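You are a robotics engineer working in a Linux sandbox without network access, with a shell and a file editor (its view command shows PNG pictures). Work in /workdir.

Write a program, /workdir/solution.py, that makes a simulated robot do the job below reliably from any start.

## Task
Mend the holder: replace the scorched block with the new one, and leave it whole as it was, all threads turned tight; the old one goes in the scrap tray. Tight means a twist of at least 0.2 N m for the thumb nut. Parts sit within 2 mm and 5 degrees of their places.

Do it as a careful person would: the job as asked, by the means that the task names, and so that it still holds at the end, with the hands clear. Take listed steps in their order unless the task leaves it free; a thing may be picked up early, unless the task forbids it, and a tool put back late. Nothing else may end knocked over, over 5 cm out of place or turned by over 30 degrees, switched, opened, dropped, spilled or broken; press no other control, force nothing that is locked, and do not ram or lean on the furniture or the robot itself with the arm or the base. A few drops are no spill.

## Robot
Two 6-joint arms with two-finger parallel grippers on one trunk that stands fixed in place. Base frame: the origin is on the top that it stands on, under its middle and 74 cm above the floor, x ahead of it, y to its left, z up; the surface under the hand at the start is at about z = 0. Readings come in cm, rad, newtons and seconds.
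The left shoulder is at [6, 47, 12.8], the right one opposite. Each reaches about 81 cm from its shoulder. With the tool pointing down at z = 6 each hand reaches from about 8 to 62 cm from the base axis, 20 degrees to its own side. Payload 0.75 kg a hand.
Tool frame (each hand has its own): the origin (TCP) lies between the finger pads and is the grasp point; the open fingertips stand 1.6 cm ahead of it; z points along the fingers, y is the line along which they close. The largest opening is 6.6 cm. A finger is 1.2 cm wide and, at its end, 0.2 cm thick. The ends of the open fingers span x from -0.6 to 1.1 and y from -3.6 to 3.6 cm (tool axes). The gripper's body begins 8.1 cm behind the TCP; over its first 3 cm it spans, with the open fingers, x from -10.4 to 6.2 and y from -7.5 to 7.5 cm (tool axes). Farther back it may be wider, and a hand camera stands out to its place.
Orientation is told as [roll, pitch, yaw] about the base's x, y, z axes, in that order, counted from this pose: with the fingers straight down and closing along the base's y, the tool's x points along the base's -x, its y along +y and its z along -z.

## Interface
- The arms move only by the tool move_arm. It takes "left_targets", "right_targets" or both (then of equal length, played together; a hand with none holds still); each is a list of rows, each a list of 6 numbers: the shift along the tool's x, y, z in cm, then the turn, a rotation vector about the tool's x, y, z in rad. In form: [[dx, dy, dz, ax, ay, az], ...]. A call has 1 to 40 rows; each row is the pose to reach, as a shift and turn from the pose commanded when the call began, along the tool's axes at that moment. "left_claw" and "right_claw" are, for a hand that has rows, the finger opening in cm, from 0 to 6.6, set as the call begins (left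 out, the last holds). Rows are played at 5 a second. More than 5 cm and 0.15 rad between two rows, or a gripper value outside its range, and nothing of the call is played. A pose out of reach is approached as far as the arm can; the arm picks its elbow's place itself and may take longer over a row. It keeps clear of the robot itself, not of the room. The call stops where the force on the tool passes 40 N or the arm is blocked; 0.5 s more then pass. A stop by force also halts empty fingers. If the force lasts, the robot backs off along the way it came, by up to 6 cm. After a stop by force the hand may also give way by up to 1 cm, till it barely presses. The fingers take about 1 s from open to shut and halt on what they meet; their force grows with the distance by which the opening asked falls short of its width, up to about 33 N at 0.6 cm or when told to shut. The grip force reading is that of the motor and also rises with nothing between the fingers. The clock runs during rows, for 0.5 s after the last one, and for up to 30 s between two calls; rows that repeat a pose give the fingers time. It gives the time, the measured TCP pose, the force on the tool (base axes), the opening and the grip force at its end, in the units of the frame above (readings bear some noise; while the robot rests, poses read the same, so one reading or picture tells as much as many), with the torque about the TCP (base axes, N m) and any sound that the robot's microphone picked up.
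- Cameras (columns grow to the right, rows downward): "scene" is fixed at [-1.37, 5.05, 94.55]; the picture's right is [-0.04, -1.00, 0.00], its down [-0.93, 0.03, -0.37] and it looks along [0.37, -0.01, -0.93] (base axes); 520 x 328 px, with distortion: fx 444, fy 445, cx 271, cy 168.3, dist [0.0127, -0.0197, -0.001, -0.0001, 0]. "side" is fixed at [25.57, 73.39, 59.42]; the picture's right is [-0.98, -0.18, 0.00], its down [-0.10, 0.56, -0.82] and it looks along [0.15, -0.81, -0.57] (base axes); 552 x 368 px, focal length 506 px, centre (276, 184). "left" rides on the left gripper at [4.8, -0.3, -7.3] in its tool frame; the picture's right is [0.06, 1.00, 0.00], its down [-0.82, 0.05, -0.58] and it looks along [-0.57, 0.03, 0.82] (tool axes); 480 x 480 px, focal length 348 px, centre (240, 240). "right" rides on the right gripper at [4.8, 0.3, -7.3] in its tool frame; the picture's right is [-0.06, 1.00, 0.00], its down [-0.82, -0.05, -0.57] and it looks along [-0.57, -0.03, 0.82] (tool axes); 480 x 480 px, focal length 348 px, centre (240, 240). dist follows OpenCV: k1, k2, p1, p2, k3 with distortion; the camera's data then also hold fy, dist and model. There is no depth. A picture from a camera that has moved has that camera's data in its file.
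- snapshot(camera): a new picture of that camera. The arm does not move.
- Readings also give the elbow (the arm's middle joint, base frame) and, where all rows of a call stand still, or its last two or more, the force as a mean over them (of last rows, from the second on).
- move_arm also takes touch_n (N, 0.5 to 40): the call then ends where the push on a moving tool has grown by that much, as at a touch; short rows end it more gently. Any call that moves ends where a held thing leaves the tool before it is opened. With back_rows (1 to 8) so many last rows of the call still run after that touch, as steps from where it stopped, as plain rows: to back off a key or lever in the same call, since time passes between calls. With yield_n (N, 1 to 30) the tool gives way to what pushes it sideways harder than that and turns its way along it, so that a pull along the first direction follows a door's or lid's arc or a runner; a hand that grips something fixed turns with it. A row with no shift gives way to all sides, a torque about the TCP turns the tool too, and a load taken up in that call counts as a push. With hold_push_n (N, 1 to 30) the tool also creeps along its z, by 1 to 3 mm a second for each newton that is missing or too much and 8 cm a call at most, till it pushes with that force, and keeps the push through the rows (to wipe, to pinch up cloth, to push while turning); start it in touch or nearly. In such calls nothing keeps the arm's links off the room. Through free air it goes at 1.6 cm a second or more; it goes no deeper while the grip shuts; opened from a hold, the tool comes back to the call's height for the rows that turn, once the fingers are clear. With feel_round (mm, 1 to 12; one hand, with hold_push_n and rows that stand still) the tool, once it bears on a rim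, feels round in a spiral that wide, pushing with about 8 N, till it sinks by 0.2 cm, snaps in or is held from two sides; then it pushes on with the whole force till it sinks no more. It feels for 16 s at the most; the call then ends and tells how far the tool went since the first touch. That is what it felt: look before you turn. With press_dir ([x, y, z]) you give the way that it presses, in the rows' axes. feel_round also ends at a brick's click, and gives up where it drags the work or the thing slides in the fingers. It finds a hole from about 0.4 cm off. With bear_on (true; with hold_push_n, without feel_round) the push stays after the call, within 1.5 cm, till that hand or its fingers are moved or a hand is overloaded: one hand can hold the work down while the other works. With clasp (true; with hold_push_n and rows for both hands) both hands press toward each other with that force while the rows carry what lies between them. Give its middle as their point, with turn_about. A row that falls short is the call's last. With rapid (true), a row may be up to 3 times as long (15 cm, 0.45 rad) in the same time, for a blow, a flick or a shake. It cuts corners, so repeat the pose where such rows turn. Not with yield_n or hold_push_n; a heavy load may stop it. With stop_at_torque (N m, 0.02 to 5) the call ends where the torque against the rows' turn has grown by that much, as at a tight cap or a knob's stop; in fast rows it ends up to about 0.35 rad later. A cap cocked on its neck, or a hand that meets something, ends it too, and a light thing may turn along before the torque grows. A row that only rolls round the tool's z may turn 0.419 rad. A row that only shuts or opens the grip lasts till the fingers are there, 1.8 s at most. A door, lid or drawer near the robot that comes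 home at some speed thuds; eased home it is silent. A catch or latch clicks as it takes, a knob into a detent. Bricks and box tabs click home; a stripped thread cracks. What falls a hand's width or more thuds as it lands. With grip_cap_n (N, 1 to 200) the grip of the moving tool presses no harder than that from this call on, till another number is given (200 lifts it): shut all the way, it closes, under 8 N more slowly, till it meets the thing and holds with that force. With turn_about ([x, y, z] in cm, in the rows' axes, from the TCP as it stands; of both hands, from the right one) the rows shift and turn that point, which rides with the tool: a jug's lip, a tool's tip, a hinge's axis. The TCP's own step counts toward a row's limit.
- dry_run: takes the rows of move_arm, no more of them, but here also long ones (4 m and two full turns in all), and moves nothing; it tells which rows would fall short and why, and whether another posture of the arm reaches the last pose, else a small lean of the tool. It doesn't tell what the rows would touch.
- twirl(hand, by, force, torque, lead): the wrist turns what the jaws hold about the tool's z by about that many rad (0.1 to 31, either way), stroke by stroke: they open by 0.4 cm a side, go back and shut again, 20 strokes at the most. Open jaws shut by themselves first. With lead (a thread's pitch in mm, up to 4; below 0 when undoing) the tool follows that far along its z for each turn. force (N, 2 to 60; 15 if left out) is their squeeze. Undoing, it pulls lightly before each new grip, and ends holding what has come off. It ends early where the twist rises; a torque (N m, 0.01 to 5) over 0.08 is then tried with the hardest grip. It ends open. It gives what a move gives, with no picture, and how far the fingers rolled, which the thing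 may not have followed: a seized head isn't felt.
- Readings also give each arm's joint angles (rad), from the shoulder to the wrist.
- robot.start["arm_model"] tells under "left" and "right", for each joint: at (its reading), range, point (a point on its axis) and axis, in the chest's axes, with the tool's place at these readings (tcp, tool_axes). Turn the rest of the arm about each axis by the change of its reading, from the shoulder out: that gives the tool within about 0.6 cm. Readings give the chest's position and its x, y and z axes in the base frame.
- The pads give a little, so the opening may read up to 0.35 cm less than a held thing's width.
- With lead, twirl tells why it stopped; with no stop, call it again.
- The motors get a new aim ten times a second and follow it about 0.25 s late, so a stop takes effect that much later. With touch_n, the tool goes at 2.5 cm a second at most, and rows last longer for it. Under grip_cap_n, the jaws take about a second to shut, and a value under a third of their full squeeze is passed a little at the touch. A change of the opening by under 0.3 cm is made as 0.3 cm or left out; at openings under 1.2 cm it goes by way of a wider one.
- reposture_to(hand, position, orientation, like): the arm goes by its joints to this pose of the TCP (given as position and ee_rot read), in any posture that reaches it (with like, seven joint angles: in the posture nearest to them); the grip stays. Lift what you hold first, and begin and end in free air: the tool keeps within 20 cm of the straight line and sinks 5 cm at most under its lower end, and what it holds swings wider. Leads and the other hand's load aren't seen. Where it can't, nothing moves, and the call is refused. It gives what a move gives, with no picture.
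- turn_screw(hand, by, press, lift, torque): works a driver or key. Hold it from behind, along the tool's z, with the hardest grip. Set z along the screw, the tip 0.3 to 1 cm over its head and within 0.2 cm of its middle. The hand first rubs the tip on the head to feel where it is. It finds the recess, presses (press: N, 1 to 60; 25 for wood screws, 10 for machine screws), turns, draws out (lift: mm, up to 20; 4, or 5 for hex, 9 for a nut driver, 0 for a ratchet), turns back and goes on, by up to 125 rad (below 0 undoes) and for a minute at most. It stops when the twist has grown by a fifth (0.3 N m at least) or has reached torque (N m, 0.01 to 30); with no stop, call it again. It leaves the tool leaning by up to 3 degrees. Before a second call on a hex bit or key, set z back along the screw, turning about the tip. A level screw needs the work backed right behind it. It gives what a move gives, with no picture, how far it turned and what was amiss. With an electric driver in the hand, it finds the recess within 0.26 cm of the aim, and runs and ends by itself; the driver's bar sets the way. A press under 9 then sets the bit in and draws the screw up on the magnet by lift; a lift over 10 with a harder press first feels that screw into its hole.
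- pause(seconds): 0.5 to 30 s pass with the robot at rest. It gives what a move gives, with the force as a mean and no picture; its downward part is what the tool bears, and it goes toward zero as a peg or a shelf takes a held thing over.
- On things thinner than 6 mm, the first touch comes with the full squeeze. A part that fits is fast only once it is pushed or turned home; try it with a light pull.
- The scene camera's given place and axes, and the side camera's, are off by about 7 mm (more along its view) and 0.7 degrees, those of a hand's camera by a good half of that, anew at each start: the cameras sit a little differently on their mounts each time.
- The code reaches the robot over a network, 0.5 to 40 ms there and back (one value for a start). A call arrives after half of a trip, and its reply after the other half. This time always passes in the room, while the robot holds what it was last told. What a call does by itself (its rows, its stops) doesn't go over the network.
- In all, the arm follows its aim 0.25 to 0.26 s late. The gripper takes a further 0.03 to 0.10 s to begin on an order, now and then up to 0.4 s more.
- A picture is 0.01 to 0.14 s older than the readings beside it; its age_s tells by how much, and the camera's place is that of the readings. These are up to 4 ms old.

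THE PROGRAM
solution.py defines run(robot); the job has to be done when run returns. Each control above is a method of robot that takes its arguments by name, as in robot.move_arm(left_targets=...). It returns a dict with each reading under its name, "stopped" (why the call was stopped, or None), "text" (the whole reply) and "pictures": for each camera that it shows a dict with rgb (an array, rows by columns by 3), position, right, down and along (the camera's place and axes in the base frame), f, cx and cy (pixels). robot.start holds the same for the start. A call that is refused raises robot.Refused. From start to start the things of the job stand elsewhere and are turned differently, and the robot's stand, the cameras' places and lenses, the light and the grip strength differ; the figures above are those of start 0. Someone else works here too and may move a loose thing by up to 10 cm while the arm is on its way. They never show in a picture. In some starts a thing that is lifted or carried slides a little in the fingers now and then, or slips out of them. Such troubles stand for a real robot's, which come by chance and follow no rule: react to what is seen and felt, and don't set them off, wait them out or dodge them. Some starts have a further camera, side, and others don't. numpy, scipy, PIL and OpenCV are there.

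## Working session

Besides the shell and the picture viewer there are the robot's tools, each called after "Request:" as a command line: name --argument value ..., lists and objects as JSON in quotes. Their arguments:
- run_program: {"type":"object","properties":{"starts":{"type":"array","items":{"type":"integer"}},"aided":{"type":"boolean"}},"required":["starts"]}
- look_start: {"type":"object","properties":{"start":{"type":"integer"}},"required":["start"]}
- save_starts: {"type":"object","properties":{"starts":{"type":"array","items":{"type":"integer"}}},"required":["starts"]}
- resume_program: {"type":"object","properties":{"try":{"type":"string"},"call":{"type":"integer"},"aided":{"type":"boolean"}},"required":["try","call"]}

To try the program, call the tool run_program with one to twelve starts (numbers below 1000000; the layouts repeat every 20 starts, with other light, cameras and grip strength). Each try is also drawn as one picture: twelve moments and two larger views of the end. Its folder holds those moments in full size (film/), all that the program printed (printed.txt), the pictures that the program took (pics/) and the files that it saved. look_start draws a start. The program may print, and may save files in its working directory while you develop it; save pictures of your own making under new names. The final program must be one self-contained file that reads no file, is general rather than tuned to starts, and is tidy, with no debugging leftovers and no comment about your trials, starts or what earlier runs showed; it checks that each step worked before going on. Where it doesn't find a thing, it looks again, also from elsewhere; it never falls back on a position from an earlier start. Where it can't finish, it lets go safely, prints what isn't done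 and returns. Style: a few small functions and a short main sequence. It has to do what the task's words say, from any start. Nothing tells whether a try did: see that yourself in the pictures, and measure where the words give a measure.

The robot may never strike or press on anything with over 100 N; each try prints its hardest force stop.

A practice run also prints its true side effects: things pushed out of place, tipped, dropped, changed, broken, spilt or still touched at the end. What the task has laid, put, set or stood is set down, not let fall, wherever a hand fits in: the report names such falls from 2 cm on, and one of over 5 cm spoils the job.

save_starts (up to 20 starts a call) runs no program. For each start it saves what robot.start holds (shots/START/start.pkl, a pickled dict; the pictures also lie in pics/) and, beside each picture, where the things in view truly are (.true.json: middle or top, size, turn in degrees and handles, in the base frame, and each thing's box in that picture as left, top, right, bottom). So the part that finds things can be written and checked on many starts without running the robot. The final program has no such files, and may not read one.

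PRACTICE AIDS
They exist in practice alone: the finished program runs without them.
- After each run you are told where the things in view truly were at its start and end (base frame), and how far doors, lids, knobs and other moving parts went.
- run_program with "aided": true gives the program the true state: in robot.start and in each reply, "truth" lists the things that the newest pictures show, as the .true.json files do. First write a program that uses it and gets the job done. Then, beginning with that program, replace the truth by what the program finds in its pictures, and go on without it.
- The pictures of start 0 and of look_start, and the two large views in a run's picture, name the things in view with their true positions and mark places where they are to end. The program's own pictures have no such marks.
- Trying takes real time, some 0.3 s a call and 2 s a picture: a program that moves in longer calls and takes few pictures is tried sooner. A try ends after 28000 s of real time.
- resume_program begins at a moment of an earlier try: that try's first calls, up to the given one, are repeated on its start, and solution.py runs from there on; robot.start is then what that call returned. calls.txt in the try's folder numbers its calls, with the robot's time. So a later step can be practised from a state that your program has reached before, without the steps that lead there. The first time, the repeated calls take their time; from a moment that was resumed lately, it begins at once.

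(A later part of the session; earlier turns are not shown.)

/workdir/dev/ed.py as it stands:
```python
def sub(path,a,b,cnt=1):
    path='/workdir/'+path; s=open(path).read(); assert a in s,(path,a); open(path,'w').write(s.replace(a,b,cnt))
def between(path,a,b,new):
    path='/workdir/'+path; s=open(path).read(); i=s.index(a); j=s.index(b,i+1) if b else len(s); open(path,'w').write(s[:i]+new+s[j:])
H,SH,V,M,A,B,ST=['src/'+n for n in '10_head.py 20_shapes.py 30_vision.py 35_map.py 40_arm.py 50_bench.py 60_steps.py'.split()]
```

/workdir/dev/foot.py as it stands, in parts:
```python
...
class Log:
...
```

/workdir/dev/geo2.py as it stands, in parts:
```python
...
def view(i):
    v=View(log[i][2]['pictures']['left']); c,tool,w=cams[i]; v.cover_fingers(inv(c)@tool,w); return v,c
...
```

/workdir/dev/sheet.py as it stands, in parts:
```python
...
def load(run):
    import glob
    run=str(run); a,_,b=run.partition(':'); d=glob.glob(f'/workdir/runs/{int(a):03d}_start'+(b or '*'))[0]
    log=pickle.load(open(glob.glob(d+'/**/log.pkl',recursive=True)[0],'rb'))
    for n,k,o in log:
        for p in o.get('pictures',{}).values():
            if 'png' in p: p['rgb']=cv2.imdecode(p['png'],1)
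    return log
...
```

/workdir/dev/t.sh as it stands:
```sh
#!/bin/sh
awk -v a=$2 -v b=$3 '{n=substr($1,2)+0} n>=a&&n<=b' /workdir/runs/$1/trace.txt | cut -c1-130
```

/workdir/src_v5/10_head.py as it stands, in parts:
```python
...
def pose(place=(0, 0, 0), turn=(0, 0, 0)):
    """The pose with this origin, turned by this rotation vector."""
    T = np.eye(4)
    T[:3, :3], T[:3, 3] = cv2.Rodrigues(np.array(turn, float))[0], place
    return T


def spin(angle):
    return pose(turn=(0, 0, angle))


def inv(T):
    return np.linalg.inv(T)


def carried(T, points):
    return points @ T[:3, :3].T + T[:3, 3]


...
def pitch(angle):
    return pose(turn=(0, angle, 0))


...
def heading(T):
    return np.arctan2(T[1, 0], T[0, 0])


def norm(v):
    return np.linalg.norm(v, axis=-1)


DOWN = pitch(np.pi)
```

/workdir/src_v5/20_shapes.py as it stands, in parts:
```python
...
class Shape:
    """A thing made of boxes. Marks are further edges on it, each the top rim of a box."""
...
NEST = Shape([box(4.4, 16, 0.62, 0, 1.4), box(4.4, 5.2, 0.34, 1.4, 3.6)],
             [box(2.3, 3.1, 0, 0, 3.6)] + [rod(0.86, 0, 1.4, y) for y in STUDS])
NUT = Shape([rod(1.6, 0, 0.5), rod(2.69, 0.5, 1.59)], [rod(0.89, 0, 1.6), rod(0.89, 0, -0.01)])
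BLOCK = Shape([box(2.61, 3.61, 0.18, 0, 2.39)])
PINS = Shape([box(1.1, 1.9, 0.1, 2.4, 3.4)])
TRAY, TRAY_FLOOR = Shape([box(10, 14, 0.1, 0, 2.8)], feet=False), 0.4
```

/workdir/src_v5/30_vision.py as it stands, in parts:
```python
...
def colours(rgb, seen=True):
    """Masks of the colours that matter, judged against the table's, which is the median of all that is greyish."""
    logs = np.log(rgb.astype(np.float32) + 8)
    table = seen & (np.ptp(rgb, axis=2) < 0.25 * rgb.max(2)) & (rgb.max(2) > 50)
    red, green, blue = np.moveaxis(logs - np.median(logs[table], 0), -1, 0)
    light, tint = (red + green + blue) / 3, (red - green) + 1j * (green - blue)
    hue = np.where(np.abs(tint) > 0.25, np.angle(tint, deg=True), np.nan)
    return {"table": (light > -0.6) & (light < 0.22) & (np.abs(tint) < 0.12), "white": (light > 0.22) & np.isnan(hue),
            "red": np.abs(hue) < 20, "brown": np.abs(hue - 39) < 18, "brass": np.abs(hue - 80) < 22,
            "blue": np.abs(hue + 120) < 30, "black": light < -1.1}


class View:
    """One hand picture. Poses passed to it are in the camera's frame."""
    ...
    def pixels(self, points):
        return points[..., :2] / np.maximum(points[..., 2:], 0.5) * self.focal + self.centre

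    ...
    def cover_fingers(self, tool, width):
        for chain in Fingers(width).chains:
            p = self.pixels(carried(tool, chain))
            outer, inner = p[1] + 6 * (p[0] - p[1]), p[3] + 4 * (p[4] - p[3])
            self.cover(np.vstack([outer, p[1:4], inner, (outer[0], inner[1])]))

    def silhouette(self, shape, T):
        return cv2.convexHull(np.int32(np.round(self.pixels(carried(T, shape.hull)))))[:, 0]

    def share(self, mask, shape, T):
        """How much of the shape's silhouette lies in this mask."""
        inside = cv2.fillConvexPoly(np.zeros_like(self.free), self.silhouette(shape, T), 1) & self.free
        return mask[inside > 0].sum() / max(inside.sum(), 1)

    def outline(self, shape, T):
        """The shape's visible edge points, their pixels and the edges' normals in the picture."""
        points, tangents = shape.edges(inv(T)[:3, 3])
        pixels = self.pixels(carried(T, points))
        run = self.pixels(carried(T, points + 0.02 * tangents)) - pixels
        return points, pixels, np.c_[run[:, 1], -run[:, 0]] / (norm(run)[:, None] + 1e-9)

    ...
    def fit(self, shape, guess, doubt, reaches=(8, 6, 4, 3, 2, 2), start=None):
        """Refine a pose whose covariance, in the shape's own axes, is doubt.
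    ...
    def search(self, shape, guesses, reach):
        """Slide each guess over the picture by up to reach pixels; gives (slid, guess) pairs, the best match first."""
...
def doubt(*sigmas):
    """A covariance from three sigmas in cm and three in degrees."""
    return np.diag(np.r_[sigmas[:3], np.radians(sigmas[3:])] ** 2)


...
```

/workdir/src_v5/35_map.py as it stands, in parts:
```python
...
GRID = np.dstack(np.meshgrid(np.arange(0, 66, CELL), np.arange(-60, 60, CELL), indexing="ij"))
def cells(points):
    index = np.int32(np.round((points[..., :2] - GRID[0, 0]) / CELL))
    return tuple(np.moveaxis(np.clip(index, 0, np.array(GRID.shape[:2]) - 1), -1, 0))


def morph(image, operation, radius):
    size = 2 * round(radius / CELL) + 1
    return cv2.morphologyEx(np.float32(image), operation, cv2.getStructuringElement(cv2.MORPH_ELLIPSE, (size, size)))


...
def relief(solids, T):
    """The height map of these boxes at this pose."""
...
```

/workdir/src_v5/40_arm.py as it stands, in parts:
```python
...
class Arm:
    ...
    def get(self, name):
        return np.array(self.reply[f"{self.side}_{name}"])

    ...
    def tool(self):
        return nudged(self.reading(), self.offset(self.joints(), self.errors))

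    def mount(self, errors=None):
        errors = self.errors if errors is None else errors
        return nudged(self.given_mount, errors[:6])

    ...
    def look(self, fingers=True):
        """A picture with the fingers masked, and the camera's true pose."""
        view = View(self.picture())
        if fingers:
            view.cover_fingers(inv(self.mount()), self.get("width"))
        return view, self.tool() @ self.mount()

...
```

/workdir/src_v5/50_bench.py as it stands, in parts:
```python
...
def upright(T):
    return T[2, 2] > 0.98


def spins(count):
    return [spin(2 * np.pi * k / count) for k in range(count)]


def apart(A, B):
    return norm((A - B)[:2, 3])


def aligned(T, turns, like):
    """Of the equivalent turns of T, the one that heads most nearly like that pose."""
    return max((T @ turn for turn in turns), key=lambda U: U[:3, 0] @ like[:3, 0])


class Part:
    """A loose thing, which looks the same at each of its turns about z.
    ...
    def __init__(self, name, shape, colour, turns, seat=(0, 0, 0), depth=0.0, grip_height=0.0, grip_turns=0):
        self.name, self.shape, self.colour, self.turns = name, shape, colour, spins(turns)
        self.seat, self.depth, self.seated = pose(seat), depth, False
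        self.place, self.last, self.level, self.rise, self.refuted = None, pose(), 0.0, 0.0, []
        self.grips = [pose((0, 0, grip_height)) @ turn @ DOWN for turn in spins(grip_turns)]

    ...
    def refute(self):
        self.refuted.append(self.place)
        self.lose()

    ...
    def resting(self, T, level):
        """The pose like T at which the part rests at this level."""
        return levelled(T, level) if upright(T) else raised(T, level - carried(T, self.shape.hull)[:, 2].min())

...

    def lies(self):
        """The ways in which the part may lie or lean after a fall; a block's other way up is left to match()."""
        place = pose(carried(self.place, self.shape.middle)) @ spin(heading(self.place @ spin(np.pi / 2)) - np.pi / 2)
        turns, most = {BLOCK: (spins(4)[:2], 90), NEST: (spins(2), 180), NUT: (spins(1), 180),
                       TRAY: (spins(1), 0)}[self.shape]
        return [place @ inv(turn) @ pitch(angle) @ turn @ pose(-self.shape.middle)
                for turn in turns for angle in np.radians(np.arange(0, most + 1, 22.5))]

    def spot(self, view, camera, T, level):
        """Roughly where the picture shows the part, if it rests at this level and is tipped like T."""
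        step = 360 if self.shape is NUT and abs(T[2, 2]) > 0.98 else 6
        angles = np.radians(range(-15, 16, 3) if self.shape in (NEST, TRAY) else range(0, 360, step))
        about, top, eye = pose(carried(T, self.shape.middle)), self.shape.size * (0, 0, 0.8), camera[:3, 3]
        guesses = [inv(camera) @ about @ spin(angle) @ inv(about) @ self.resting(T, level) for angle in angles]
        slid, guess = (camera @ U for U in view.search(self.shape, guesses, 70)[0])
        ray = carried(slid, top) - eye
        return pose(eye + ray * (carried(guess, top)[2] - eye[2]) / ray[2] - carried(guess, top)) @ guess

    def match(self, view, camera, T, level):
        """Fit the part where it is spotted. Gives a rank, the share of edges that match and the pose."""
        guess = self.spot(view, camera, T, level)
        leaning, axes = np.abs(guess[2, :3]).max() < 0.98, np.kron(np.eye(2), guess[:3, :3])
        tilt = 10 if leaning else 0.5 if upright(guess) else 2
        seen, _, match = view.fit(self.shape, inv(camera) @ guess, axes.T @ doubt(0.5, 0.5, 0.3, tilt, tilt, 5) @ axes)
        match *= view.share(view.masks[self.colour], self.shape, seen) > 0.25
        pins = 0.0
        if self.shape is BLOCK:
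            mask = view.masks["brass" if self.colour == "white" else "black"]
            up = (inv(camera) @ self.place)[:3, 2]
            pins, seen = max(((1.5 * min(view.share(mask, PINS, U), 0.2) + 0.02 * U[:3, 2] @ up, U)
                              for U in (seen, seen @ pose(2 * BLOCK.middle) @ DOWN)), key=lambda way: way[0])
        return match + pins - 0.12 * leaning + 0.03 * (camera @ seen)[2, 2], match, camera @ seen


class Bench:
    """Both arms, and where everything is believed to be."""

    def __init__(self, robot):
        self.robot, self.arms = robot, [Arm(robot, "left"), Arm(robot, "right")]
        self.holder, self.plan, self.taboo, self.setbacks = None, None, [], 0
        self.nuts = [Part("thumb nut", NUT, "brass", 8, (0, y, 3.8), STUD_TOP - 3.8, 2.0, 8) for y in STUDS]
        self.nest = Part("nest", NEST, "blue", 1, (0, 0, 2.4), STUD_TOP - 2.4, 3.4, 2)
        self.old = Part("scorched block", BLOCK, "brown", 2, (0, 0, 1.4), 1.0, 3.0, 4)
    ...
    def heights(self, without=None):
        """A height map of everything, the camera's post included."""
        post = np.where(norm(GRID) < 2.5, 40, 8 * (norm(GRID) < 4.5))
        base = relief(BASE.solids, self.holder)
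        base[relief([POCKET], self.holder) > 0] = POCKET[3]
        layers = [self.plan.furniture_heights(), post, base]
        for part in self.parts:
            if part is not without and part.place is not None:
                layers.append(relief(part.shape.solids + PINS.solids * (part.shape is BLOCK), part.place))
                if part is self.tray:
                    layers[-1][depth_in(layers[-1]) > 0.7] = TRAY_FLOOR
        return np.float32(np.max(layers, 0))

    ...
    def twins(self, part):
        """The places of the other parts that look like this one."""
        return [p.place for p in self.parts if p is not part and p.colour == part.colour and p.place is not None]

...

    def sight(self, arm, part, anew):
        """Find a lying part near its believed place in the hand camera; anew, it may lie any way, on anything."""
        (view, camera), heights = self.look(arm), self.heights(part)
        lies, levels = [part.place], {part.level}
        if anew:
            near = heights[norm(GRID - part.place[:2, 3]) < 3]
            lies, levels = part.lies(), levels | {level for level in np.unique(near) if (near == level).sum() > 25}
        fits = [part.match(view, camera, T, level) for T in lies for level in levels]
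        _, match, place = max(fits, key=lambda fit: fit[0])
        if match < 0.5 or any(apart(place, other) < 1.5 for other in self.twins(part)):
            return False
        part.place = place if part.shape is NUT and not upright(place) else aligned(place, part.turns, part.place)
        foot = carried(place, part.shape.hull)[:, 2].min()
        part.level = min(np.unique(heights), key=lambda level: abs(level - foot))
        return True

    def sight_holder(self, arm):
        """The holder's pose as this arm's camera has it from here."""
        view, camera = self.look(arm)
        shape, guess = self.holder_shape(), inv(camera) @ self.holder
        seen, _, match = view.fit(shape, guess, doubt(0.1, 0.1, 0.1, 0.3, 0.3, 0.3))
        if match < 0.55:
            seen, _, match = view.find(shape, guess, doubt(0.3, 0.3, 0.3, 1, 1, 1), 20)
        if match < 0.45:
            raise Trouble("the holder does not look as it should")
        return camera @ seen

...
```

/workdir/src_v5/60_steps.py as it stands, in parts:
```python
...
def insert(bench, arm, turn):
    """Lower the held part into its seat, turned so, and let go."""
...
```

View /workdir/view/a.png

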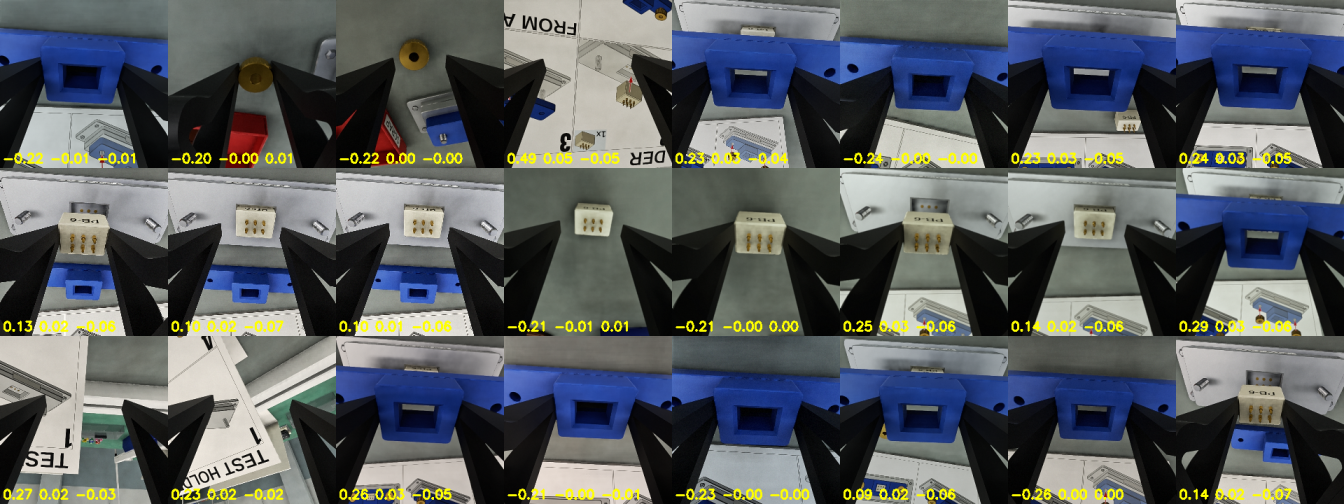

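```bash
cd /workdir && python3 - <<'E'
import sys; sys.path.insert(0,'dev')
from ed import *
sub(V,"< 0.25 * rgb.max(2))","< 0.42 * rgb.max(2))")
E
grep -n "DROP\|TROUBLE" runs/027_start*/trace.txt | cut -c10-120 | awk -F: '{sub(/\/trace.txt/,"",$1); print $1,$3}' | cut -c1-100 | head -120
```

```text
start0 [123] DROP thumb nut [-9.9  -5.94  2.36]
start0 [123] TROUBLE dropped thumb nut
start0 [192] DROP thumb nut [-0.06  7.2   6.35]
start0 [192] TROUBLE dropped thumb nut
start0 [209] DROP nest [-0.02  0.01  3.17]
start0 [209] TROUBLE dropped nest
start0 [234] DROP nest [-0.24  0.32  6.19]
start0 [234] TROUBLE dropped nest
start0 [251] DROP scorched block [-0.02  0.01  1.69]
start0 [251] TROUBLE dropped scorched block
start0 [342] DROP new block [-0.   -0.05  2.84]
start0 [342] TROUBLE dropped new block
start0 [362] DROP new block [-0.05  0.05  1.89]
start0 [362] TROUBLE dropped new block
start0 [370] TROUBLE there is no room to take the toppled new block
start0 [407] TROUBLE there is no room to take the toppled nest
start0 [416] TROUBLE there is no room to take the toppled nest
start0 [424] TROUBLE there is no room to take the toppled nest
start0 [431] TROUBLE there is no room to take the toppled nest
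start0 [439] TROUBLE there is no room to take the toppled nest
start0 [447] TROUBLE there is no room to take the toppled nest
start0 [454] TROUBLE there is no room to take the toppled nest
start0 [462] TROUBLE there is no room to take the toppled nest
start0 [470] TROUBLE there is no room to take the toppled nest
start0 [477] TROUBLE there is no room to take the toppled nest
start1 [206] DROP nest [-6.6   3.83  5.28]
start1 [206] TROUBLE dropped nest
start1 [227] DROP scorched block [-0.11  0.1   2.72]
start1 [227] TROUBLE dropped scorched block
start1 [246] TROUBLE the hand met something on its way
start1 [281] TROUBLE the hand met something on its way
start1 [302] TROUBLE the scorched block is not where it was
start1 [360] DROP new block [ 0.14 -0.01  4.4 ]
start1 [360] TROUBLE dropped new block
start1 [411] DROP new block [ 0.31 -0.05  4.36]
start1 [411] TROUBLE dropped new block
start1 [419] TROUBLE the new block is not where it was
start1 [436] TROUBLE there is no room to take the toppled new block
start1 [447] TROUBLE the new block is not where it was
start1 [455] TROUBLE the new block is not where it was
start1 [492] TROUBLE the new block does not show in the fingers
start1 [494] TROUBLE the new block does not show in the fingers
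start1 [496] TROUBLE the new block does not show in the fingers
start1 [498] TROUBLE the new block does not show in the fingers
start1 [547] TROUBLE the hand met something on its way
start1 [680] TROUBLE the new block does not stay upright
start1 [693] TROUBLE the hand met something on its way
start10 [208] DROP nest [0.09 0.11 3.56]
start10 [208] TROUBLE dropped nest
start10 [263] DROP scorched block [-0.06 -0.04  1.67]
start10 [263] TROUBLE dropped scorched block
start10 [382] DROP new block [-0.14  0.05  2.64]
start10 [382] TROUBLE dropped new block
start10 [482] DROP thumb nut [ 0.29 -6.27  4.94]
start10 [482] TROUBLE dropped thumb nut
start10 [513] DROP thumb nut [ 0.25 -0.91  8.49]
start10 [513] TROUBLE dropped thumb nut
start10 [527] TROUBLE the thumb nut has turned
start10 [539] TROUBLE the thumb nut has turned
start10 [546] TROUBLE there is no room to take the toppled thumb nut
start10 [559] TROUBLE the thumb nut has turned
start10 [571] TROUBLE the thumb nut has turned
start12 [237] DROP scorched block [-0.85 -9.09  6.35]
start12 [237] TROUBLE dropped scorched block
start12 [244] TROUBLE the scorched block is not where it was
start12 [252] TROUBLE the scorched block is not where it was
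start12 [261] TROUBLE the scorched block is not where it was
start12 [268] TROUBLE the scorched block is not where it was
start12 [276] TROUBLE the scorched block is not where it was
start12 [285] TROUBLE the scorched block is not where it was
start12 [293] TROUBLE the scorched block is not where it was
start12 [301] TROUBLE the scorched block is not where it was
start12 [309] TROUBLE the scorched block is not where it was
start18 [197] DROP thumb nut [-0.25 16.19  0.49]
start18 [197] TROUBLE dropped thumb nut
start18 [219] DROP nest [-0.03  0.08  4.62]
start18 [219] TROUBLE dropped nest
start18 [277] DROP scorched block [ -1.24 -16.36   7.03]
start18 [277] TROUBLE dropped scorched block
start18 [285] TROUBLE the scorched block is not where it was
start18 [307] TROUBLE the fingers missed the scorched block
start18 [401] DROP new block [0.27 0.05 4.97]
start18 [401] TROUBLE dropped new block
start18 [412] TROUBLE the hand met something on its way
start18 [430] TROUBLE the hand met something on its way
start18 [441] TROUBLE the hand met something on its way
start18 [465] TROUBLE the fingers missed the new block
start18 [476] TROUBLE the new block is not where it was
start18 [483] TROUBLE there is no room to take the toppled new block
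start18 [491] TROUBLE there is no room to take the toppled new block
start18 [496] TROUBLE there is no room to take the toppled new block
start18 [500] TROUBLE there is no room to take the toppled new block
start2 [248] DROP scorched block [ 0.03 -0.1   3.34]
start2 [248] TROUBLE dropped scorched block
start2 [306] DROP scorched block [-19.36   0.83   9.26]
start2 [306] TROUBLE dropped scorched block
start2 [318] TROUBLE the scorched block has turned
start2 [452] TROUBLE the nest slipped out of the fingers
start2 [484] DROP nest [ 0.06 -0.1   4.74]
start2 [484] TROUBLE dropped nest
start2 [508] DROP nest [0.03 0.28 7.43]
start2 [508] TROUBLE dropped nest
start2 [605] DROP thumb nut [-0.08 -6.56  4.67]
start2 [605] TROUBLE dropped thumb nut
start2 [630] DROP thumb nut [-0.1  -6.65  5.26]
start2 [630] TROUBLE dropped thumb nut
start2 [659] TROUBLE the thumb nut is stuck
start2 [688] TROUBLE the thumb nut is stuck
start2 [715] TROUBLE the thumb nut is stuck
start2 [745] TROUBLE the thumb nut is stuck
start2 [772] TROUBLE the thumb nut is stuck
start2 [798] TROUBLE the thumb nut is stuck
start2 [825] TROUBLE the thumb nut is stuck
start2 [852] TROUBLE the thumb nut is stuck
start2 [876] DROP thumb nut [-0.09  6.48  4.64]
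start2 [876] TROUBLE dropped thumb nut
start3 [112] DROP thumb nut [ 0.03 -6.24  5.93]
start3 [112] TROUBLE dropped thumb nut
start3 [125] TROUBLE there is no room to take the toppled thumb nut
start3 [135] TROUBLE there is no room to take the toppled thumb nut
```

```bash
cd /workdir && nproc && mkdir -p tmp && cat src_v5/[1-6]*.py dev/foot.py dev/drop2.py > tmp/sol27.py && cat > dev/replay.py <<'E'
import sys,pickle,os,copy; sys.path.insert(0,'/workdir/dev'); sys.path.insert(0,'/workdir/tmp')
from sheet import load
import numpy as np, importlib
run=sys.argv[1]; S=importlib.import_module(sys.argv[2]); log=load(run)
class Done(BaseException): pass
class Fake:
    Refused=RuntimeError
    def __init__(s): s.start=log[0][2]; s.i=0
    def __getattr__(s,name):
        def g(**k):
            s.i+=1
            if s.i>=len(log) or log[s.i][0]!=name: print(run,'diverged/ended at',s.i,len(log)); raise Done
            return log[s.i][2]
        return g
R=Fake(); out=[]
S.Log.save=lambda s:None
S.print=lambda *a,**k:None
_s=S.Bench.sight
def hook(s,arm,part,anew):
    rec=dict(run=run,name=part.name,before=part.place,level=part.level,anew=anew,heights=s.heights(part),holder=s.holder,mount=arm.mount(),width=arm.get('width'),camera=arm.tool()@arm.mount(),side=arm.side,
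             parts=[(p.place,p.seated,p.level) for p in s.parts],index=s.parts.index(part),holding=arm.part is not None)
    ok=_s(s,arm,part,anew); o=log[R.i][2]
    rec.update(call=R.i,ok=ok,after=part.place,picture={k:v for k,v in o['pictures'][arm.side].items() if k!='png'},truth=o.get('truth'))
    out.append(rec); return ok
S.Bench.sight=hook
try: S.run(R)
except Done: pass
pickle.dump(out,open('/workdir/tmp/sights_%s.pkl'%run.replace(':','_'),'wb')); print(run,len(out))
E
export OMP_NUM_THREADS=1 OPENBLAS_NUM_THREADS=1; time (for s in 0 1 2 3 7 10 12 18; do timeout 560 python3 dev/replay.py 27:$s sol27 & done; wait)
```

```text
2
real	9m20.074s
user	18m5.699s
sys	0m14.704s
```

```bash
cd /workdir && export OMP_NUM_THREADS=1 OPENBLAS_NUM_THREADS=1; (for s in 0 1 2 3; do python3 dev/replay.py 27:$s sol27; done > tmp/r1.txt 2>&1 &) ; (for s in 7 10 12 18; do python3 dev/replay.py 27:$s sol27; done > tmp/r2.txt 2>&1 &) ; sh dev/t.sh 027_start1 500 700 | grep -v "held\|fit \|STOP" | head -90
```

```text
[502] > survey new block
[505] > pick new block
[505] > scout new block
[508]  sight new block 1.04 0.92 tilt 88 | 0.87 0.81 tilt 0 | [33.8  37.26  1.44] cpu 7
[508]   true [([33.6, 37.8, 1.3], 90)]
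[508] > stand_up new block
[508] > straddle new block
[510]  sight new block 1.09 0.77 tilt 96 | [33.7  37.17  1.46] cpu 0
[510]   true [([33.6, 37.8, 1.3], 90)]
[512]  sight new block 1.23 0.91 tilt 87 | [33.7  37.32  1.39] cpu 0
[512]   true [([33.6, 37.8, 1.3], 90)]
[523] > set_down left
[531] > scout new block
[533]  sight new block 1.05 0.94 tilt 88 | 0.87 0.80 tilt 0 | [34.54 37.27  1.44] cpu 4
[533]   true [([34.4, 37.8, 1.3], 90)]
[533] > straddle new block
[535]  sight new block 1.13 0.82 tilt 98 | [34.5  37.08  1.49] cpu 0
[535]   true [([34.4, 37.8, 1.3], 90)]
[537]  sight new block 0.91 0.59 tilt 97 | [34.46 37.13  1.54] cpu 0
[537]   true [([34.4, 37.8, 1.3], 90)]
[544] > set_down left
[547] TROUBLE the hand met something on its way
[547] > let_go
[547] > set_down left
[559] > survey new block
[562] > pick new block
[562] > scout new block
[564]  sight new block 1.20 0.90 tilt 92 | 0.87 0.79 tilt 0 | [34.47 37.37  1.75] cpu 3
[564]   true [([34.8, 37.6, 1.3], 90)]
[564] > stand_up new block
[564] > straddle new block
[567]  sight new block 0.26 0.00 tilt 88 | [35.75 38.34  1.69] cpu 0
[567]   true [([34.8, 37.6, 1.3], 90)]
[568]  sight new block 1.21 0.94 tilt 180 | 1.16 0.84 tilt 93 | [34.89 37.05  1.37] cpu 3
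[568]   true [([34.8, 37.6, 1.3], 90)]
[571]  sight new block 0.93 0.85 tilt 1 | [35.02 37.2   1.45] cpu 0
[573]  sight new block 0.98 0.86 tilt 0 | [35.01 37.21  1.43] cpu 0
[585] > set_down left
[594] > scout new block
[598]  sight new block 1.18 0.88 tilt 90 | 0.96 0.88 tilt 0 | [33.42 36.51  1.67] cpu 4
[598]   true [([33.8, 36.7, 1.3], 90)]
[598] > straddle new block
[601]  sight new block 0.29 0.00 tilt 89 | [34.   37.7   1.67] cpu 0
[601]   true [([33.8, 36.7, 1.3], 90)]
[602]  sight new block 1.21 0.94 tilt 180 | 1.15 0.83 tilt 89 | [33.9  36.22  1.34] cpu 4
[602]   true [([33.8, 36.7, 1.3], 90)]
[605]  sight new block 0.90 0.83 tilt 1 | [33.99 36.34  1.43] cpu 0
[607]  sight new block 0.99 0.86 tilt 0 | [33.96 36.35  1.42] cpu 0
[614] > set_down left
[622] > scout new block
[626]  sight new block 1.14 0.84 tilt 90 | 0.94 0.86 tilt 0 | [33.5  36.55  1.69] cpu 3
[626]   true [([33.9, 36.8, 1.3], 90)]
[626] > straddle new block
[629]  sight new block 0.31 0.00 tilt 89 | [33.97 37.51  1.51] cpu 0
[629]   true [([33.9, 36.8, 1.3], 90)]
[630]  sight new block 1.23 0.96 tilt 180 | 1.15 0.83 tilt 88 | [34.09 36.29  1.47] cpu 3
[630]   true [([33.9, 36.8, 1.3], 90)]
[633]  sight new block 0.92 0.85 tilt 1 | [34.08 36.38  1.47] cpu 0
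[635]  sight new block 1.01 0.88 tilt 0 | [34.05 36.42  1.4 ] cpu 0
[642] > set_down left
[649] > scout new block
[653]  sight new block 1.17 0.87 tilt 90 | 0.94 0.87 tilt 0 | [33.57 36.53  1.63] cpu 4
[653]   true [([33.9, 36.8, 1.3], 90)]
[653] > straddle new block
[656]  sight new block 0.28 0.00 tilt 90 | [34.75 37.28  1.6 ] cpu 0
[656]   true [([33.9, 36.8, 1.3], 90)]
[657]  sight new block 1.23 0.96 tilt 180 | 1.15 0.83 tilt 93 | [33.98 36.23  1.34] cpu 3
[657]   true [([33.9, 36.8, 1.3], 90)]
[660]  sight new block 0.95 0.87 tilt 1 | [34.11 36.43  1.44] cpu 0
[662]  sight new block 0.97 0.85 tilt 0 | [34.08 36.42  1.39] cpu 0
[668] > set_down left
[676] > scout new block
[680]  sight new block 1.17 0.87 tilt 90 | 0.96 0.88 tilt 0 | [33.39 36.55  1.7 ] cpu 4
[680]   true [([33.8, 36.8, 1.3], 90)]
[680] TROUBLE the new block does not stay upright
[680] > let_go
[683] > survey new block
[685] > pick new block
[685] > scout new block
[687]  sight new block 1.19 0.89 tilt 91 | 0.92 0.84 tilt 0 | [33.4  36.56  1.7 ] cpu 3
[687]   true [([33.8, 36.8, 1.3], 90)]
[687] > stand_up new block
[687] > straddle new block
[689]  sight new block 1.00 0.68 tilt 92 | [33.54 36.49  1.43] cpu 0
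[689]   true [([33.8, 36.8, 1.3], 90)]
[691]  sight new block 0.88 0.56 tilt 85 | [33.51 36.77  1.61] cpu 0
[691]   true [([33.8, 36.8, 1.3], 90)]
[693] TROUBLE the hand met something on its way
[693] > let_go
```

```bash
cd /workdir && cat > dev/slips.py <<'E'
import glob,pickle,re,numpy as np
np.set_printoptions(precision=1,suppress=True,linewidth=200)
for d in sorted(glob.glob('/workdir/runs/0[12]*_start*')):
    try: T=open(d+'/trace.txt').read().split('\n')
    except: continue
    hits=[i for i,l in enumerate(T) if 'slipped' in l]
    if not hits: continue
    log=pickle.load(open(d+'/log.pkl','rb'))
    for i in hits:
        c=int(T[i][1:T[i].index(']')]); step=[l for l in T[:i] if '] > ' in l][-1].split('> ')[1]
        n,k,o=log[c]; s='left' if 'left_targets' in k else 'right'; r=np.array(k.get(s+'_targets',[[0]*6]))
        nxt=[l for l in T[i:] if ' sight' in l][:1]
        print(d[14:],c,T[i].split('TROUBLE the ')[-1][:9],step[:9],'z',log[c-1][2].get(s+'_position',[0,0,0])[2],o[s+'_position'][2],len(r),r[-1][:3],'|',nxt[0].split('sight')[1][:52] if nxt else '')
E
python3 dev/slips.py; cat tmp/r?.txt
```

```text
016_start33 342 thumb nut straddle  z 4.01 9.9 4 [-2.4 -9.7 -5.7] | 
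017_start36 355 thumb nut straddle  z 0 3.44 1 [ 0.3 -0.7  0.1] | 
017_start37 187 thumb nut set_down  z 0 2.86 3 [0.  1.  1.5] | 
017_start39 283 new block insert ri z 4.47 4.43 3 [0. 0. 0.] | 
017_start39 397 thumb nut straddle  z 2.84 8.48 4 [ 9.9 -2.3 -5.6] | 
020_start55 197 nest slip set_down  z 6.88 5.93 1 [ 0.1 -0.   1.9] | 
020_start55 240 scorched  set_down  z 0 8.57 1 [0.  0.3 2. ] | 
020_start55 338 thumb nut straddle  z 2.93 9.45 4 [ 9.8  1.  -6.1] | 
021_start59 105 thumb nut straddle  z 8.14 7.71 1 [-0.2  0.5  0.7] | 
023_start43 120 thumb nut straddle  z 7.6 7.61 2 [-2.3  0.5  2.1] |  scrap tray 1.03 1.00 tilt 0 | [26.47 -7.77  1.5 ] c
023_start46 151 thumb nut set_down  z 0 8.82 1 [ 0.3  0.4 -2.3] |  thumb nut 0.89 0.86 tilt 0 | 0.68 0.77 tilt 19 | [2
023_start46 182 thumb nut set_down  z 0 8.74 1 [ 0.1  0.3 -2.3] |  thumb nut 0.92 0.89 tilt 0 | 0.70 0.79 tilt 18 | [2
023_start46 209 thumb nut set_down  z 0 7.71 1 [ 0.4  0.3 -2.3] |  thumb nut 0.93 0.90 tilt 0 | 0.66 0.75 tilt 39 | [2
023_start46 235 thumb nut set_down  z 0 8.01 1 [ 0.3  0.3 -2.1] |  thumb nut 0.92 0.89 tilt 0 | 0.64 0.74 tilt 24 | [2
023_start46 268 thumb nut set_down  z 0 7.18 1 [ 0.6  0.1 -2.2] |  thumb nut 0.95 0.92 tilt 0 | 0.64 0.73 tilt 18 | [2
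023_start46 292 thumb nut set_down  z 0 7.06 1 [ 0.2  0.2 -2.2] |  thumb nut 0.81 0.91 tilt 33 | 0.58 0.55 tilt 0 | [2
023_start46 403 thumb nut set_down  z 5.43 4.96 4 [  3.3 -10.1  -2.7] |  thumb nut 0.03 0.00 tilt 0 | -0.00 0.00 tilt 90 | [
023_start59 150 thumb nut set_down  z 6.92 9.3 4 [ 9.5 -0.1  0.1] | 
024_start61 107 thumb nut set_down  z 7.7 5.67 4 [-6.7  6.5  3.2] |  scrap tray 1.03 1.00 tilt 0 | [ 31.47 -18.56   1.33
024_start62 338 thumb nut straddle  z 3.28 10.7 4 [-8.8  3.7 -6.6] |  thumb nut 0.03 0.00 tilt 0 | 0.00 0.00 tilt 87 | [5
025_start72 253 new block set_down  z 0 7.72 4 [ 0.2 -0.2 -3.6] |  new block 0.62 0.72 tilt 66 | 0.61 0.69 tilt 25 | [
025_start76 220 scorched  set_down  z 0 5.7 3 [-0.7  0.   3.4] |  new block 1.28 0.93 tilt 0 | 0.96 0.84 tilt 92 | [2
025_start76 320 thumb nut straddle  z 4.12 6.23 9 [ 2.8 -8.9 -5. ] |  thumb nut 0.83 0.83 tilt 90 | 0.57 0.54 tilt 0 | [2
025_start76 370 thumb nut set_down  z 0 3.68 5 [0. 0. 0.] |  thumb nut 0.88 0.91 tilt 179 | 0.69 0.66 tilt 0 | [
025_start82 418 thumb nut straddle  z 3.47 8.23 10 [ 1.1 -9.5 -5.8] |  thumb nut 0.96 0.93 tilt 0 | 0.61 0.70 tilt 18 | [2
026_start72 106 thumb nut set_down  z 8.12 8.44 9 [-8.2 -4.7  3.5] |  scrap tray 1.03 1.00 tilt 0 | [ 27.43 -24.55   1.18
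026_start84 435 thumb nut straddle  z 3.49 8.2 10 [ 2.6 -9.2 -5.5] |  thumb nut 0.86 0.83 tilt 0 | 0.66 0.75 tilt 20 | [2
026_start85 187 nest slip straddle  z 8.08 8.12 4 [-0.   0.  -1.1] |  nest 0.90 0.87 tilt 0 | 0.62 0.77 tilt 155 | [24.5 
026_start87 250 new block insert ri z 0 7.26 4 [-0.2 -0.3  2.1] |  new block 0.79 0.57 tilt 26 | 0.68 0.33 tilt 0 | [3
026_start90 170 thumb nut set_down  z 0 4.28 1 [ 0.8 -0.   0.3] |  scrap tray 1.03 1.00 tilt 0 | [ 20.35 -27.23   1.55
026_start90 281 nest slip insert ri z 5.37 8.49 12 [-11.    6.6  -4.7] |  nest 0.88 0.85 tilt 0 | 0.54 0.57 tilt 177 | [13.11
027_start2 452 nest slip insert le z 5.74 9.14 12 [-11.   -6.9  -5.5] |  nest 0.96 0.93 tilt 0 | 0.59 0.62 tilt 179 | [20.5 
```

```bash
cd /workdir && sleep 420; cat tmp/r?.txt; ls tmp
```

```text
27:0 30
27:7 16
r1.txt
r2.txt
sights_27_0.pkl
sights_27_7.pkl
sol27.py
```

```bash
cd /workdir && python3 - <<'E'
import sys; sys.path.insert(0,'dev')
from ed import *
between(V,"    def share(self, mask","    def outline(",'''    def area(self, shape, T, margin=0):
        """A mask of the shape's silhouette, widened by so many pixels."""
        outline = self.silhouette(shape, T)
        inside = cv2.fillConvexPoly(np.zeros_like(self.free), outline, 1)
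        return cv2.polylines(inside, [outline], True, 1, 2 * margin + 1) & self.free > 0

    def share(self, colour, area):
        return self.masks[colour][area].sum() / max(area.sum(), 1)

''')
sub(B,'''        self.place, self.last, self.level, self.rise, self.refuted = None, pose(), 0.0, 0.0, []
''','''        self.solids = shape.solids + PINS.solids * (shape is BLOCK)
        self.hull = Shape(self.solids).hull
        self.place, self.last, self.level, self.rise = None, pose(), 0.0, 0.0
        self.hints, self.rivals, self.refuted = [], [], []
''')
sub(B,'''        self.refuted.append(self.place)
''','''        self.hints, self.refuted = [], self.refuted + [self.place]
''')
sub(B,"level - carried(T, self.shape.hull)[:, 2].min())","level - carried(T, self.hull)[:, 2].min())")
between(B,"    def lies(self):","class Bench:",'''    def lies(self):
        """The ways in which the part may lie or lean after a fall."""
        place = pose(carried(self.place, self.shape.middle)) @ spin(heading(self.place @ spin(np.pi / 2)) - np.pi / 2)
        turns, eighths = {BLOCK: (spins(4)[:2], (0, 1, 2, 3, 4, 8)), NEST: (spins(2), range(9)),
                          NUT: (spins(1), range(9)), TRAY: (spins(1), [0])}[self.shape]
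        return [place @ inv(turn) @ pitch(np.pi * k / 8) @ turn @ pose(-self.shape.middle)
                for turn in turns for k in eighths]

    def spot(self, view, camera, T, angles, reach):
        """Roughly where the picture shows the part, if it lies like T but for one of these turns on the table."""
        angles = [0] if self.shape is NUT and abs(T[2, 2]) > 0.98 else np.radians(angles)
        about, top, eye = pose(carried(T, self.shape.middle)), self.shape.size * (0, 0, 0.8), camera[:3, 3]
        guesses = [inv(camera) @ about @ spin(angle) @ inv(about) @ T for angle in angles]
        slid, guess = (camera @ U for U in view.search(self.shape, guesses, reach)[0])
        ray = carried(slid, top) - eye
        return pose(eye + ray * (carried(guess, top)[2] - eye[2]) / ray[2] - carried(guess, top)) @ guess

    def spots(self, view, camera, levels):
        """Where the picture shows the part for each lie and level. A block's outline looks the same either way up."""
        angles = range(-15, 16, 3) if self.shape in (NEST, TRAY) else range(0, 360, 6)
        ways = [pose()] + [pose(2 * BLOCK.middle) @ DOWN] * (self.shape is BLOCK)
        spots = [self.spot(view, camera, self.resting(T, level), angles, 80) for T in self.lies() for level in levels]
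        return [T @ way for T in spots for way in ways]

    def pins_shown(self, view, T):
        """From -1 to 1, how well the specks of a block's pins lie where this pose in the camera puts them."""
        specks = view.masks["brass" if self.colour == "white" else "black"] & view.area(BLOCK, T, 25)
        pins = view.area(PINS, T, 2) & ~(view.area(BLOCK, T) & (inv(T)[2, 3] < BLOCK.size[2]))
        return ((specks & pins).sum() - (specks & ~pins).sum()) / (specks.sum() + 0.1 * pins.sum() + 20)

    def unsupported(self, T, heights):
        """How far the part at this pose sinks into what is under it, or floats above that."""
        points = carried(T, self.hull)
        least, most = ((morph(heights, operation, 0.5)[cells(points)] - points[:, 2]).max()
                       for operation in (cv2.MORPH_ERODE, cv2.MORPH_DILATE))
        return max(least, -most, 0)

    def match(self, view, camera, guess, heights):
        """Fit the part near a guess. Gives a rank, the share of edges that match and the pose."""
        leaning, axes = np.abs(guess[2, :3]).max() < 0.98, np.kron(np.eye(2), guess[:3, :3])
        tilt = 10 if leaning else 0.5 if upright(guess) else 2
        seen, _, match = view.fit(self.shape, inv(camera) @ guess, axes.T @ doubt(0.5, 0.5, 0.3, tilt, tilt, 5) @ axes)
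        body, place = view.area(self.shape, seen), camera @ seen
        share, spill = view.share(self.colour, body), view.share(self.colour, view.area(self.shape, seen, 10) & ~body)
        pins = self.pins_shown(view, seen) if self.shape is BLOCK else 0
        self.terms = match, share, spill, pins, leaning, min(self.unsupported(place, heights), 1.5), place[2, 2]
        rank = np.dot(self.terms, (1, 0.2, -0.5, 0.25, -0.1, -0.2, 0.03))
        return rank, match * (share > 0.25), place


''')
between(B,"    def sight(self, arm","    def sight_holder",'''    def sight(self, arm, part, anew):
        """Find a lying part near its believed place in the hand camera. Anew, it may lie any way, on anything;
        the lies that are nearly as likely as the best are kept as rivals, for the next pictures to decide."""
        (view, camera), heights = self.look(arm), self.heights(part)
        if anew:
            near = heights[norm(GRID - part.place[:2, 3]) < 3.5]
            levels = {part.level} | {level for level in np.unique(near) if (near == level).sum() > 25}
            guesses = [(0, T) for T in part.spots(view, camera, levels)]
        else:
            spotted = [(lead, T, part.spot(view, camera, T, range(-9, 10, 3), 45)) for lead, T in part.rivals]
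            guesses = [(lead - 0.1 * apart(T, before), T) for lead, before, T in spotted]
        fits = [(lead + rank, *fit) for lead, T in guesses for rank, *fit in [part.match(view, camera, T, heights)]]
        best, match, place = max(fits, key=lambda fit: fit[0])
        if match < 0.5 or any(apart(place, other) < 1.5 for other in self.twins(part)):
            return False
        part.rivals = [(rank - best, T) for rank, _, T in fits if rank > best - 0.3]
        part.place = place if part.shape is NUT and not upright(place) else aligned(place, part.turns, part.place)
        foot = carried(place, part.hull)[:, 2].min()
        part.level = min(np.unique(heights), key=lambda level: abs(level - foot))
        return True

''')
sub(B,"relief(part.shape.solids + PINS.solids * (part.shape is BLOCK), part.place)","relief(part.solids, part.place)")
E
cat tmp/r?.txt
```

```text
27:0 30
27:7 16
27:10 54
```

```bash
cd /workdir && cat > dev/evs.py <<'E'
import sys,pickle,glob,types,os; sys.path.insert(0,'/workdir/dev')
import numpy as np
S=types.ModuleType('S'); exec(''.join(open(f).read() for f in sorted(glob.glob('/workdir/src/[1-6]*.py'))),S.__dict__); S.say=lambda *a:None
np.set_printoptions(precision=2,suppress=True,linewidth=200)
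def mkbench():
    b=object.__new__(S.Bench); A=S.Arm; S.Arm=lambda *a:None; S.Bench.__init__(b,None); S.Arm=A; return b
def view_of(r):
    v=S.View(r['picture']); v.cover_fingers(S.inv(r['mount']),r['width']); return v
def truth(r,T,part):
    c=S.carried(T,part.shape.size*(0,0,0.5)); L=[t for t in r['truth'] if 'centre' in t and (t['name']==r['name'] or r['name'].split()[0] in t['name'])]
    if not L: return None
    return min(L,key=lambda t:np.linalg.norm(t['centre']-c))
tilt=lambda T: np.degrees(np.arccos(np.clip(T[2,2],-1,1)))
if __name__=='__main__':
  for run in sys.argv[1:]:
    R=pickle.load(open('/workdir/tmp/sights_%s.pkl'%run,'rb')); b=mkbench(); out=[]; lastok=False; prev=None; n=0
    for r in R:
        if r['holding'] or 'tray' in r['name']: continue
        part=b.parts[r['index']]
        if r['anew'] and prev is not None and not prev['anew'] and prev['call']==r['call']-1 and lastok: continue
        for p,(pl,se,le) in zip(b.parts,r['parts']):
            if p is not part or r['anew']: p.place,p.seated,p.level=pl,se,le
        if r['anew']: part.place,part.level=r['before'],r['level']
        elif not part.rivals or part.place is None: continue
        b.look=lambda arm:(view_of(r),r['camera']); b.heights=lambda p=None:r['heights']; b.holder=r['holder']
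        F=[]; m=S.Part.match
        def mm(s,*a):
            o=m(s,*a); F.append((o,s.terms)); return o
        S.Part.match=mm; ok=b.sight(None,part,r['anew']); S.Part.match=m
        if not ok and not r['anew'] and r['ok']: ok=b.sight(None,part,True); print('   (anew)')
        lastok,prev=ok,r
        T=part.place; t=truth(r,T,part); c=S.carried(T,part.shape.size*(0,0,0.5))
        err=(np.linalg.norm(c-t['centre']),abs(tilt(T)-t['tilt'])) if t else (9,0)
        out.append((r['call'],r['name'],r['anew'],ok,t,F,T))
        if not ok or err[0]>0.9 or err[1]>12:
            print(run,r['call'],r['name'],'anew' if r['anew'] else 'track',ok,'tilt %.0f'%tilt(T),c,'true',t and (t['centre'],t['tilt']),'old %.0f'%tilt(r['after']),r['ok'],np.array(max(F,key=lambda f:f[0][0])[1],float),flush=True)
    pickle.dump(out,open('/workdir/tmp/ev_%s.pkl'%run,'wb')); print(run,len(out))
E
export OMP_NUM_THREADS=1 OPENBLAS_NUM_THREADS=1; time python3 dev/evs.py 27_0 27_7; cat tmp/r?.txt
```

```text
27_0 218 nest anew True tilt 0 [32.08  9.81  4.24] true ([29.5, 10.0, 4.2], 0) old 0 True [0.94 0.88 0.   0.   0.   0.03 1.  ]
27_0 221 nest track True tilt 0 [32.04  9.81  4.18] true ([29.5, 10.0, 4.2], 0) old 0 True [0.88 0.9  0.01 0.   0.   0.03 1.  ]
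27_0 223 nest track True tilt 0 [32.    9.8   4.18] true ([29.5, 10.0, 4.2], 0) old 0 True [0.83 0.9  0.01 0.   0.   0.04 1.  ]
27_0 259 scorched block anew True tilt 0 [32.07  9.74  2.58] true ([29.5, 10.0, 3.1], 0) old 0 True [0.85 0.89 0.02 0.15 0.   0.03 1.  ]
27_0 262 scorched block track True tilt 1 [32.07  9.71  2.62] true ([29.5, 10.0, 3.1], 0) old 0 True [0.91 0.7  0.01 0.02 0.   0.01 1.  ]
27_0 264 scorched block track True tilt 1 [32.07  9.72  2.56] true ([29.5, 10.0, 3.1], 0) old 0 True [0.8  0.63 0.01 0.04 0.   0.05 1.  ]
27_0 288 scorched block anew True tilt 0 [20.86 -3.56  1.06] true ([18.2, -3.2, 1.7], 0) old 0 True [0.91 0.88 0.   0.71 0.   0.14 1.  ]
27_0 291 scorched block track True tilt 0 [20.9  -3.55  1.16] true ([18.2, -3.2, 1.7], 0) old 0 True [0.98 0.87 0.   0.51 0.   0.03 1.  ]
27_0 293 scorched block track True tilt 0 [20.89 -3.6   1.19] true ([18.2, -3.2, 1.7], 0) old 0 True [0.98 0.89 0.01 0.52 0.   0.02 1.  ]
27_0 324 new block anew True tilt 0 [41.04  3.56  1.29] true None old 0 True [0.97 0.75 0.   0.59 0.   0.09 1.  ]
27_0 326 new block track True tilt 0 [41.05  3.56  1.26] true None old 0 True [0.94 0.75 0.   0.58 0.   0.05 1.  ]
27_0 328 new block track True tilt 1 [41.05  3.53  1.27] true None old 0 True [0.97 0.7  0.   0.6  0.   0.06 1.  ]
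27_0 351 new block anew True tilt 0 [32.08  9.77  2.5 ] true None old 0 True [0.97 0.79 0.02 0.62 0.   0.1  1.  ]
27_0 354 new block track True tilt 0 [32.06  9.72  2.58] true None old 0 True [0.99 0.62 0.   0.6  0.   0.01 1.  ]
27_0 356 new block track True tilt 0 [32.05  9.73  2.58] true None old 0 True [0.95 0.53 0.   0.63 0.   0.03 1.  ]
27_0 370 new block anew True tilt 94 [61.87 30.58  1.26] true None old 86 True [ 0.68  0.92  0.4   0.    0.    1.5  -0.07]
27_0 374 new block anew True tilt 0 [31.99  9.81  2.6 ] true None old 0 True [0.74 0.63 0.55 0.62 0.   0.   1.  ]
27_0 377 new block track True tilt 0 [32.    9.76  2.55] true None old 0 True [0.97 0.77 0.61 0.64 0.   0.06 1.  ]
27_0 379 new block track True tilt 1 [31.98  9.79  2.61] true None old 0 True [0.97 0.71 0.38 0.66 0.   0.   1.  ]
27_0 407 nest anew True tilt 180 [22.82 10.79  1.82] true ([20.3, 11.1, 1.8], 180) old 180 True [ 0.8   0.94  0.01  0.    0.    0.   -1.  ]
27_0 416 nest anew True tilt 180 [22.79 10.75  1.88] true ([20.3, 11.1, 1.8], 180) old 180 True [ 1.    0.95  0.01  0.    0.    0.06 -1.  ]
27_0 424 nest anew True tilt 180 [22.79 10.78  1.8 ] true ([20.3, 11.1, 1.8], 180) old 180 True [ 0.77  0.96  0.01  0.    0.    0.01 -1.  ]
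27_0 431 nest anew True tilt 180 [22.79 10.8   1.84] true ([20.3, 11.1, 1.8], 180) old 180 True [ 0.8   0.94  0.02  0.    0.    0.04 -1.  ]
27_0 439 nest anew True tilt 180 [22.78 10.75  1.91] true ([20.3, 11.1, 1.8], 180) old 180 True [ 1.    0.95  0.01  0.    0.    0.09 -1.  ]
27_0 447 nest anew True tilt 180 [22.78 10.78  1.83] true ([20.3, 11.1, 1.8], 180) old 180 True [ 0.79  0.94  0.02  0.    0.    0.02 -1.  ]
27_0 454 nest anew True tilt 180 [22.79 10.75  1.83] true ([20.3, 11.1, 1.8], 180) old 180 True [ 0.8   0.94  0.01  0.    0.    0.02 -1.  ]
27_0 462 nest anew True tilt 180 [22.78 10.73  1.88] true ([20.3, 11.1, 1.8], 180) old 180 True [ 1.    0.95  0.    0.    0.    0.06 -1.  ]
27_0 470 nest anew True tilt 180 [22.76 10.79  1.81] true ([20.3, 11.1, 1.8], 180) old 180 True [ 0.83  0.94  0.01  0.    0.    0.01 -1.  ]
27_0 477 nest anew True tilt 179 [22.78 10.81  1.87] true ([20.3, 11.1, 1.8], 180) old 179 True [ 0.83  0.96  0.02  0.    0.    0.03 -1.  ]
27_0 29
27_7 232 new block anew True tilt 0 [34.85 -9.92  1.22] true None old 0 True [0.92 0.66 0.   0.6  0.   0.01 1.  ]
27_7 234 new block track True tilt 0 [ 34.83 -10.07   1.24] true None old 0 True [0.97 0.76 0.   0.64 0.   0.03 1.  ]
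27_7 236 new block track True tilt 0 [ 34.81 -10.12   1.08] true None old 0 True [0.94 0.73 0.   0.67 0.   0.13 1.  ]
27_7 261 new block anew True tilt 12 [28.23  0.34  3.47] true None old 0 True [0.68 0.7  0.02 0.65 1.   0.   0.98]
27_7 264 new block track True tilt 15 [28.46  0.69  3.68] true None old 0 True [0.94 0.53 0.   0.6  1.   0.   0.97]
27_7 266 new block track True tilt 15 [28.48  0.63  3.5 ] true None old 0 False [0.89 0.26 0.   0.59 1.   0.   0.96]
27_7 289 new block anew False tilt 0 [51.73  9.8   5.15] true None old 0 False [0.56 0.01 0.   0.   1.   0.2  0.9 ]
27_7 303 new block anew False tilt 0 [64.74 25.59  1.2 ] true None old 0 False [ 0.56  0.    0.    0.    1.    1.5  -0.71]
27_7 314 new block anew False tilt 0 [64.74 25.46  1.2 ] true None old 0 False [0.58 0.   0.   0.   1.   1.5  0.74]
27_7 322 new block anew False tilt 0 [60.66 12.65 16.76] true None old 0 False [0.62 0.   0.   0.   1.   0.   0.91]
27_7 333 new block anew False tilt 0 [64.61 25.72  1.2 ] true None old 0 False [0.58 0.   0.   0.   1.   1.5  0.74]
27_7 344 new block anew False tilt 0 [64.62 25.72  1.2 ] true None old 0 False [0.57 0.   0.   0.   1.   1.5  0.63]
27_7 352 new block anew False tilt 0 [60.92 12.53 17.2 ] true None old 0 False [ 0.39  0.    0.   -0.02  0.    0.    1.  ]
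27_7 360 new block anew False tilt 0 [53.4  12.22  6.73] true None old 0 False [ 0.62  0.    0.   -0.49  0.    0.22 -0.02]
27_7 14
27:0 30
27:1 70
27:7 16
27:10 54
27:12 9
real	6m22.758s
user	4m13.081s
sys	0m7.788s
```

```bash
cd /workdir && python3 - <<'E'
import pickle,sys
sys.path.insert(0,'dev')
R=pickle.load(open('tmp/sights_27_0.pkl','rb'))
print([(t['name'],t.get('centre')) for t in R[-1]['truth']]); 
log=pickle.load(open('runs/027_start0/log.pkl','rb')); print([(t['name'],t.get('centre'),t.get('yaw')) for t in log[0][2]['truth']]); print(R[0]['holder'])
E
cat tmp/r?.txt
```

```text
[('block', [29.5, 10.0, 3.1]), ('connector nest', [20.3, 11.1, 1.8]), ('thumb nut', [29.1, 20.9, 1.2]), ('thumb nut', [19.4, 4.2, 0.8]), ('scorched block', [31.7, -13.6, 2.1]), ('scrap tray', None), ('parts bin', [37.0, -47.0, 5.0]), ('scrap tray', [32.6, -14.4, 1.4]), ('test holder leaflet', [63.4, 9.6, 13.3])]
[('block', [38.4, 3.7, 1.7], -133.0), ('connector nest', [29.5, 10.0, 4.2], -90.0), ('thumb nut', [29.5, 16.4, 4.6], -90.0), ('thumb nut', [29.5, 3.6, 4.6], -90.0), ('scorched block', [29.5, 10.0, 3.1], -90.0), ('scrap tray', None, -105.0), ('scrap tray', [32.6, -14.4, 1.4], -105.0), ('test holder leaflet', [63.0, 9.6, 13.3], -101.0), ('parts bin', [37.0, -47.0, 5.0], -92.0)]
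[[ 9.99956331e-01 -9.34538627e-03  0.00000000e+00  3.20523860e+01]
 [ 9.34538627e-03  9.99956331e-01  0.00000000e+00  9.77695975e+00]
 [ 0.00000000e+00  0.00000000e+00  1.00000000e+00  0.00000000e+00]
 [ 0.00000000e+00  0.00000000e+00  0.00000000e+00  1.00000000e+00]]
27:0 30
27:1 70
27:7 16
27:10 54
27:12 9
```

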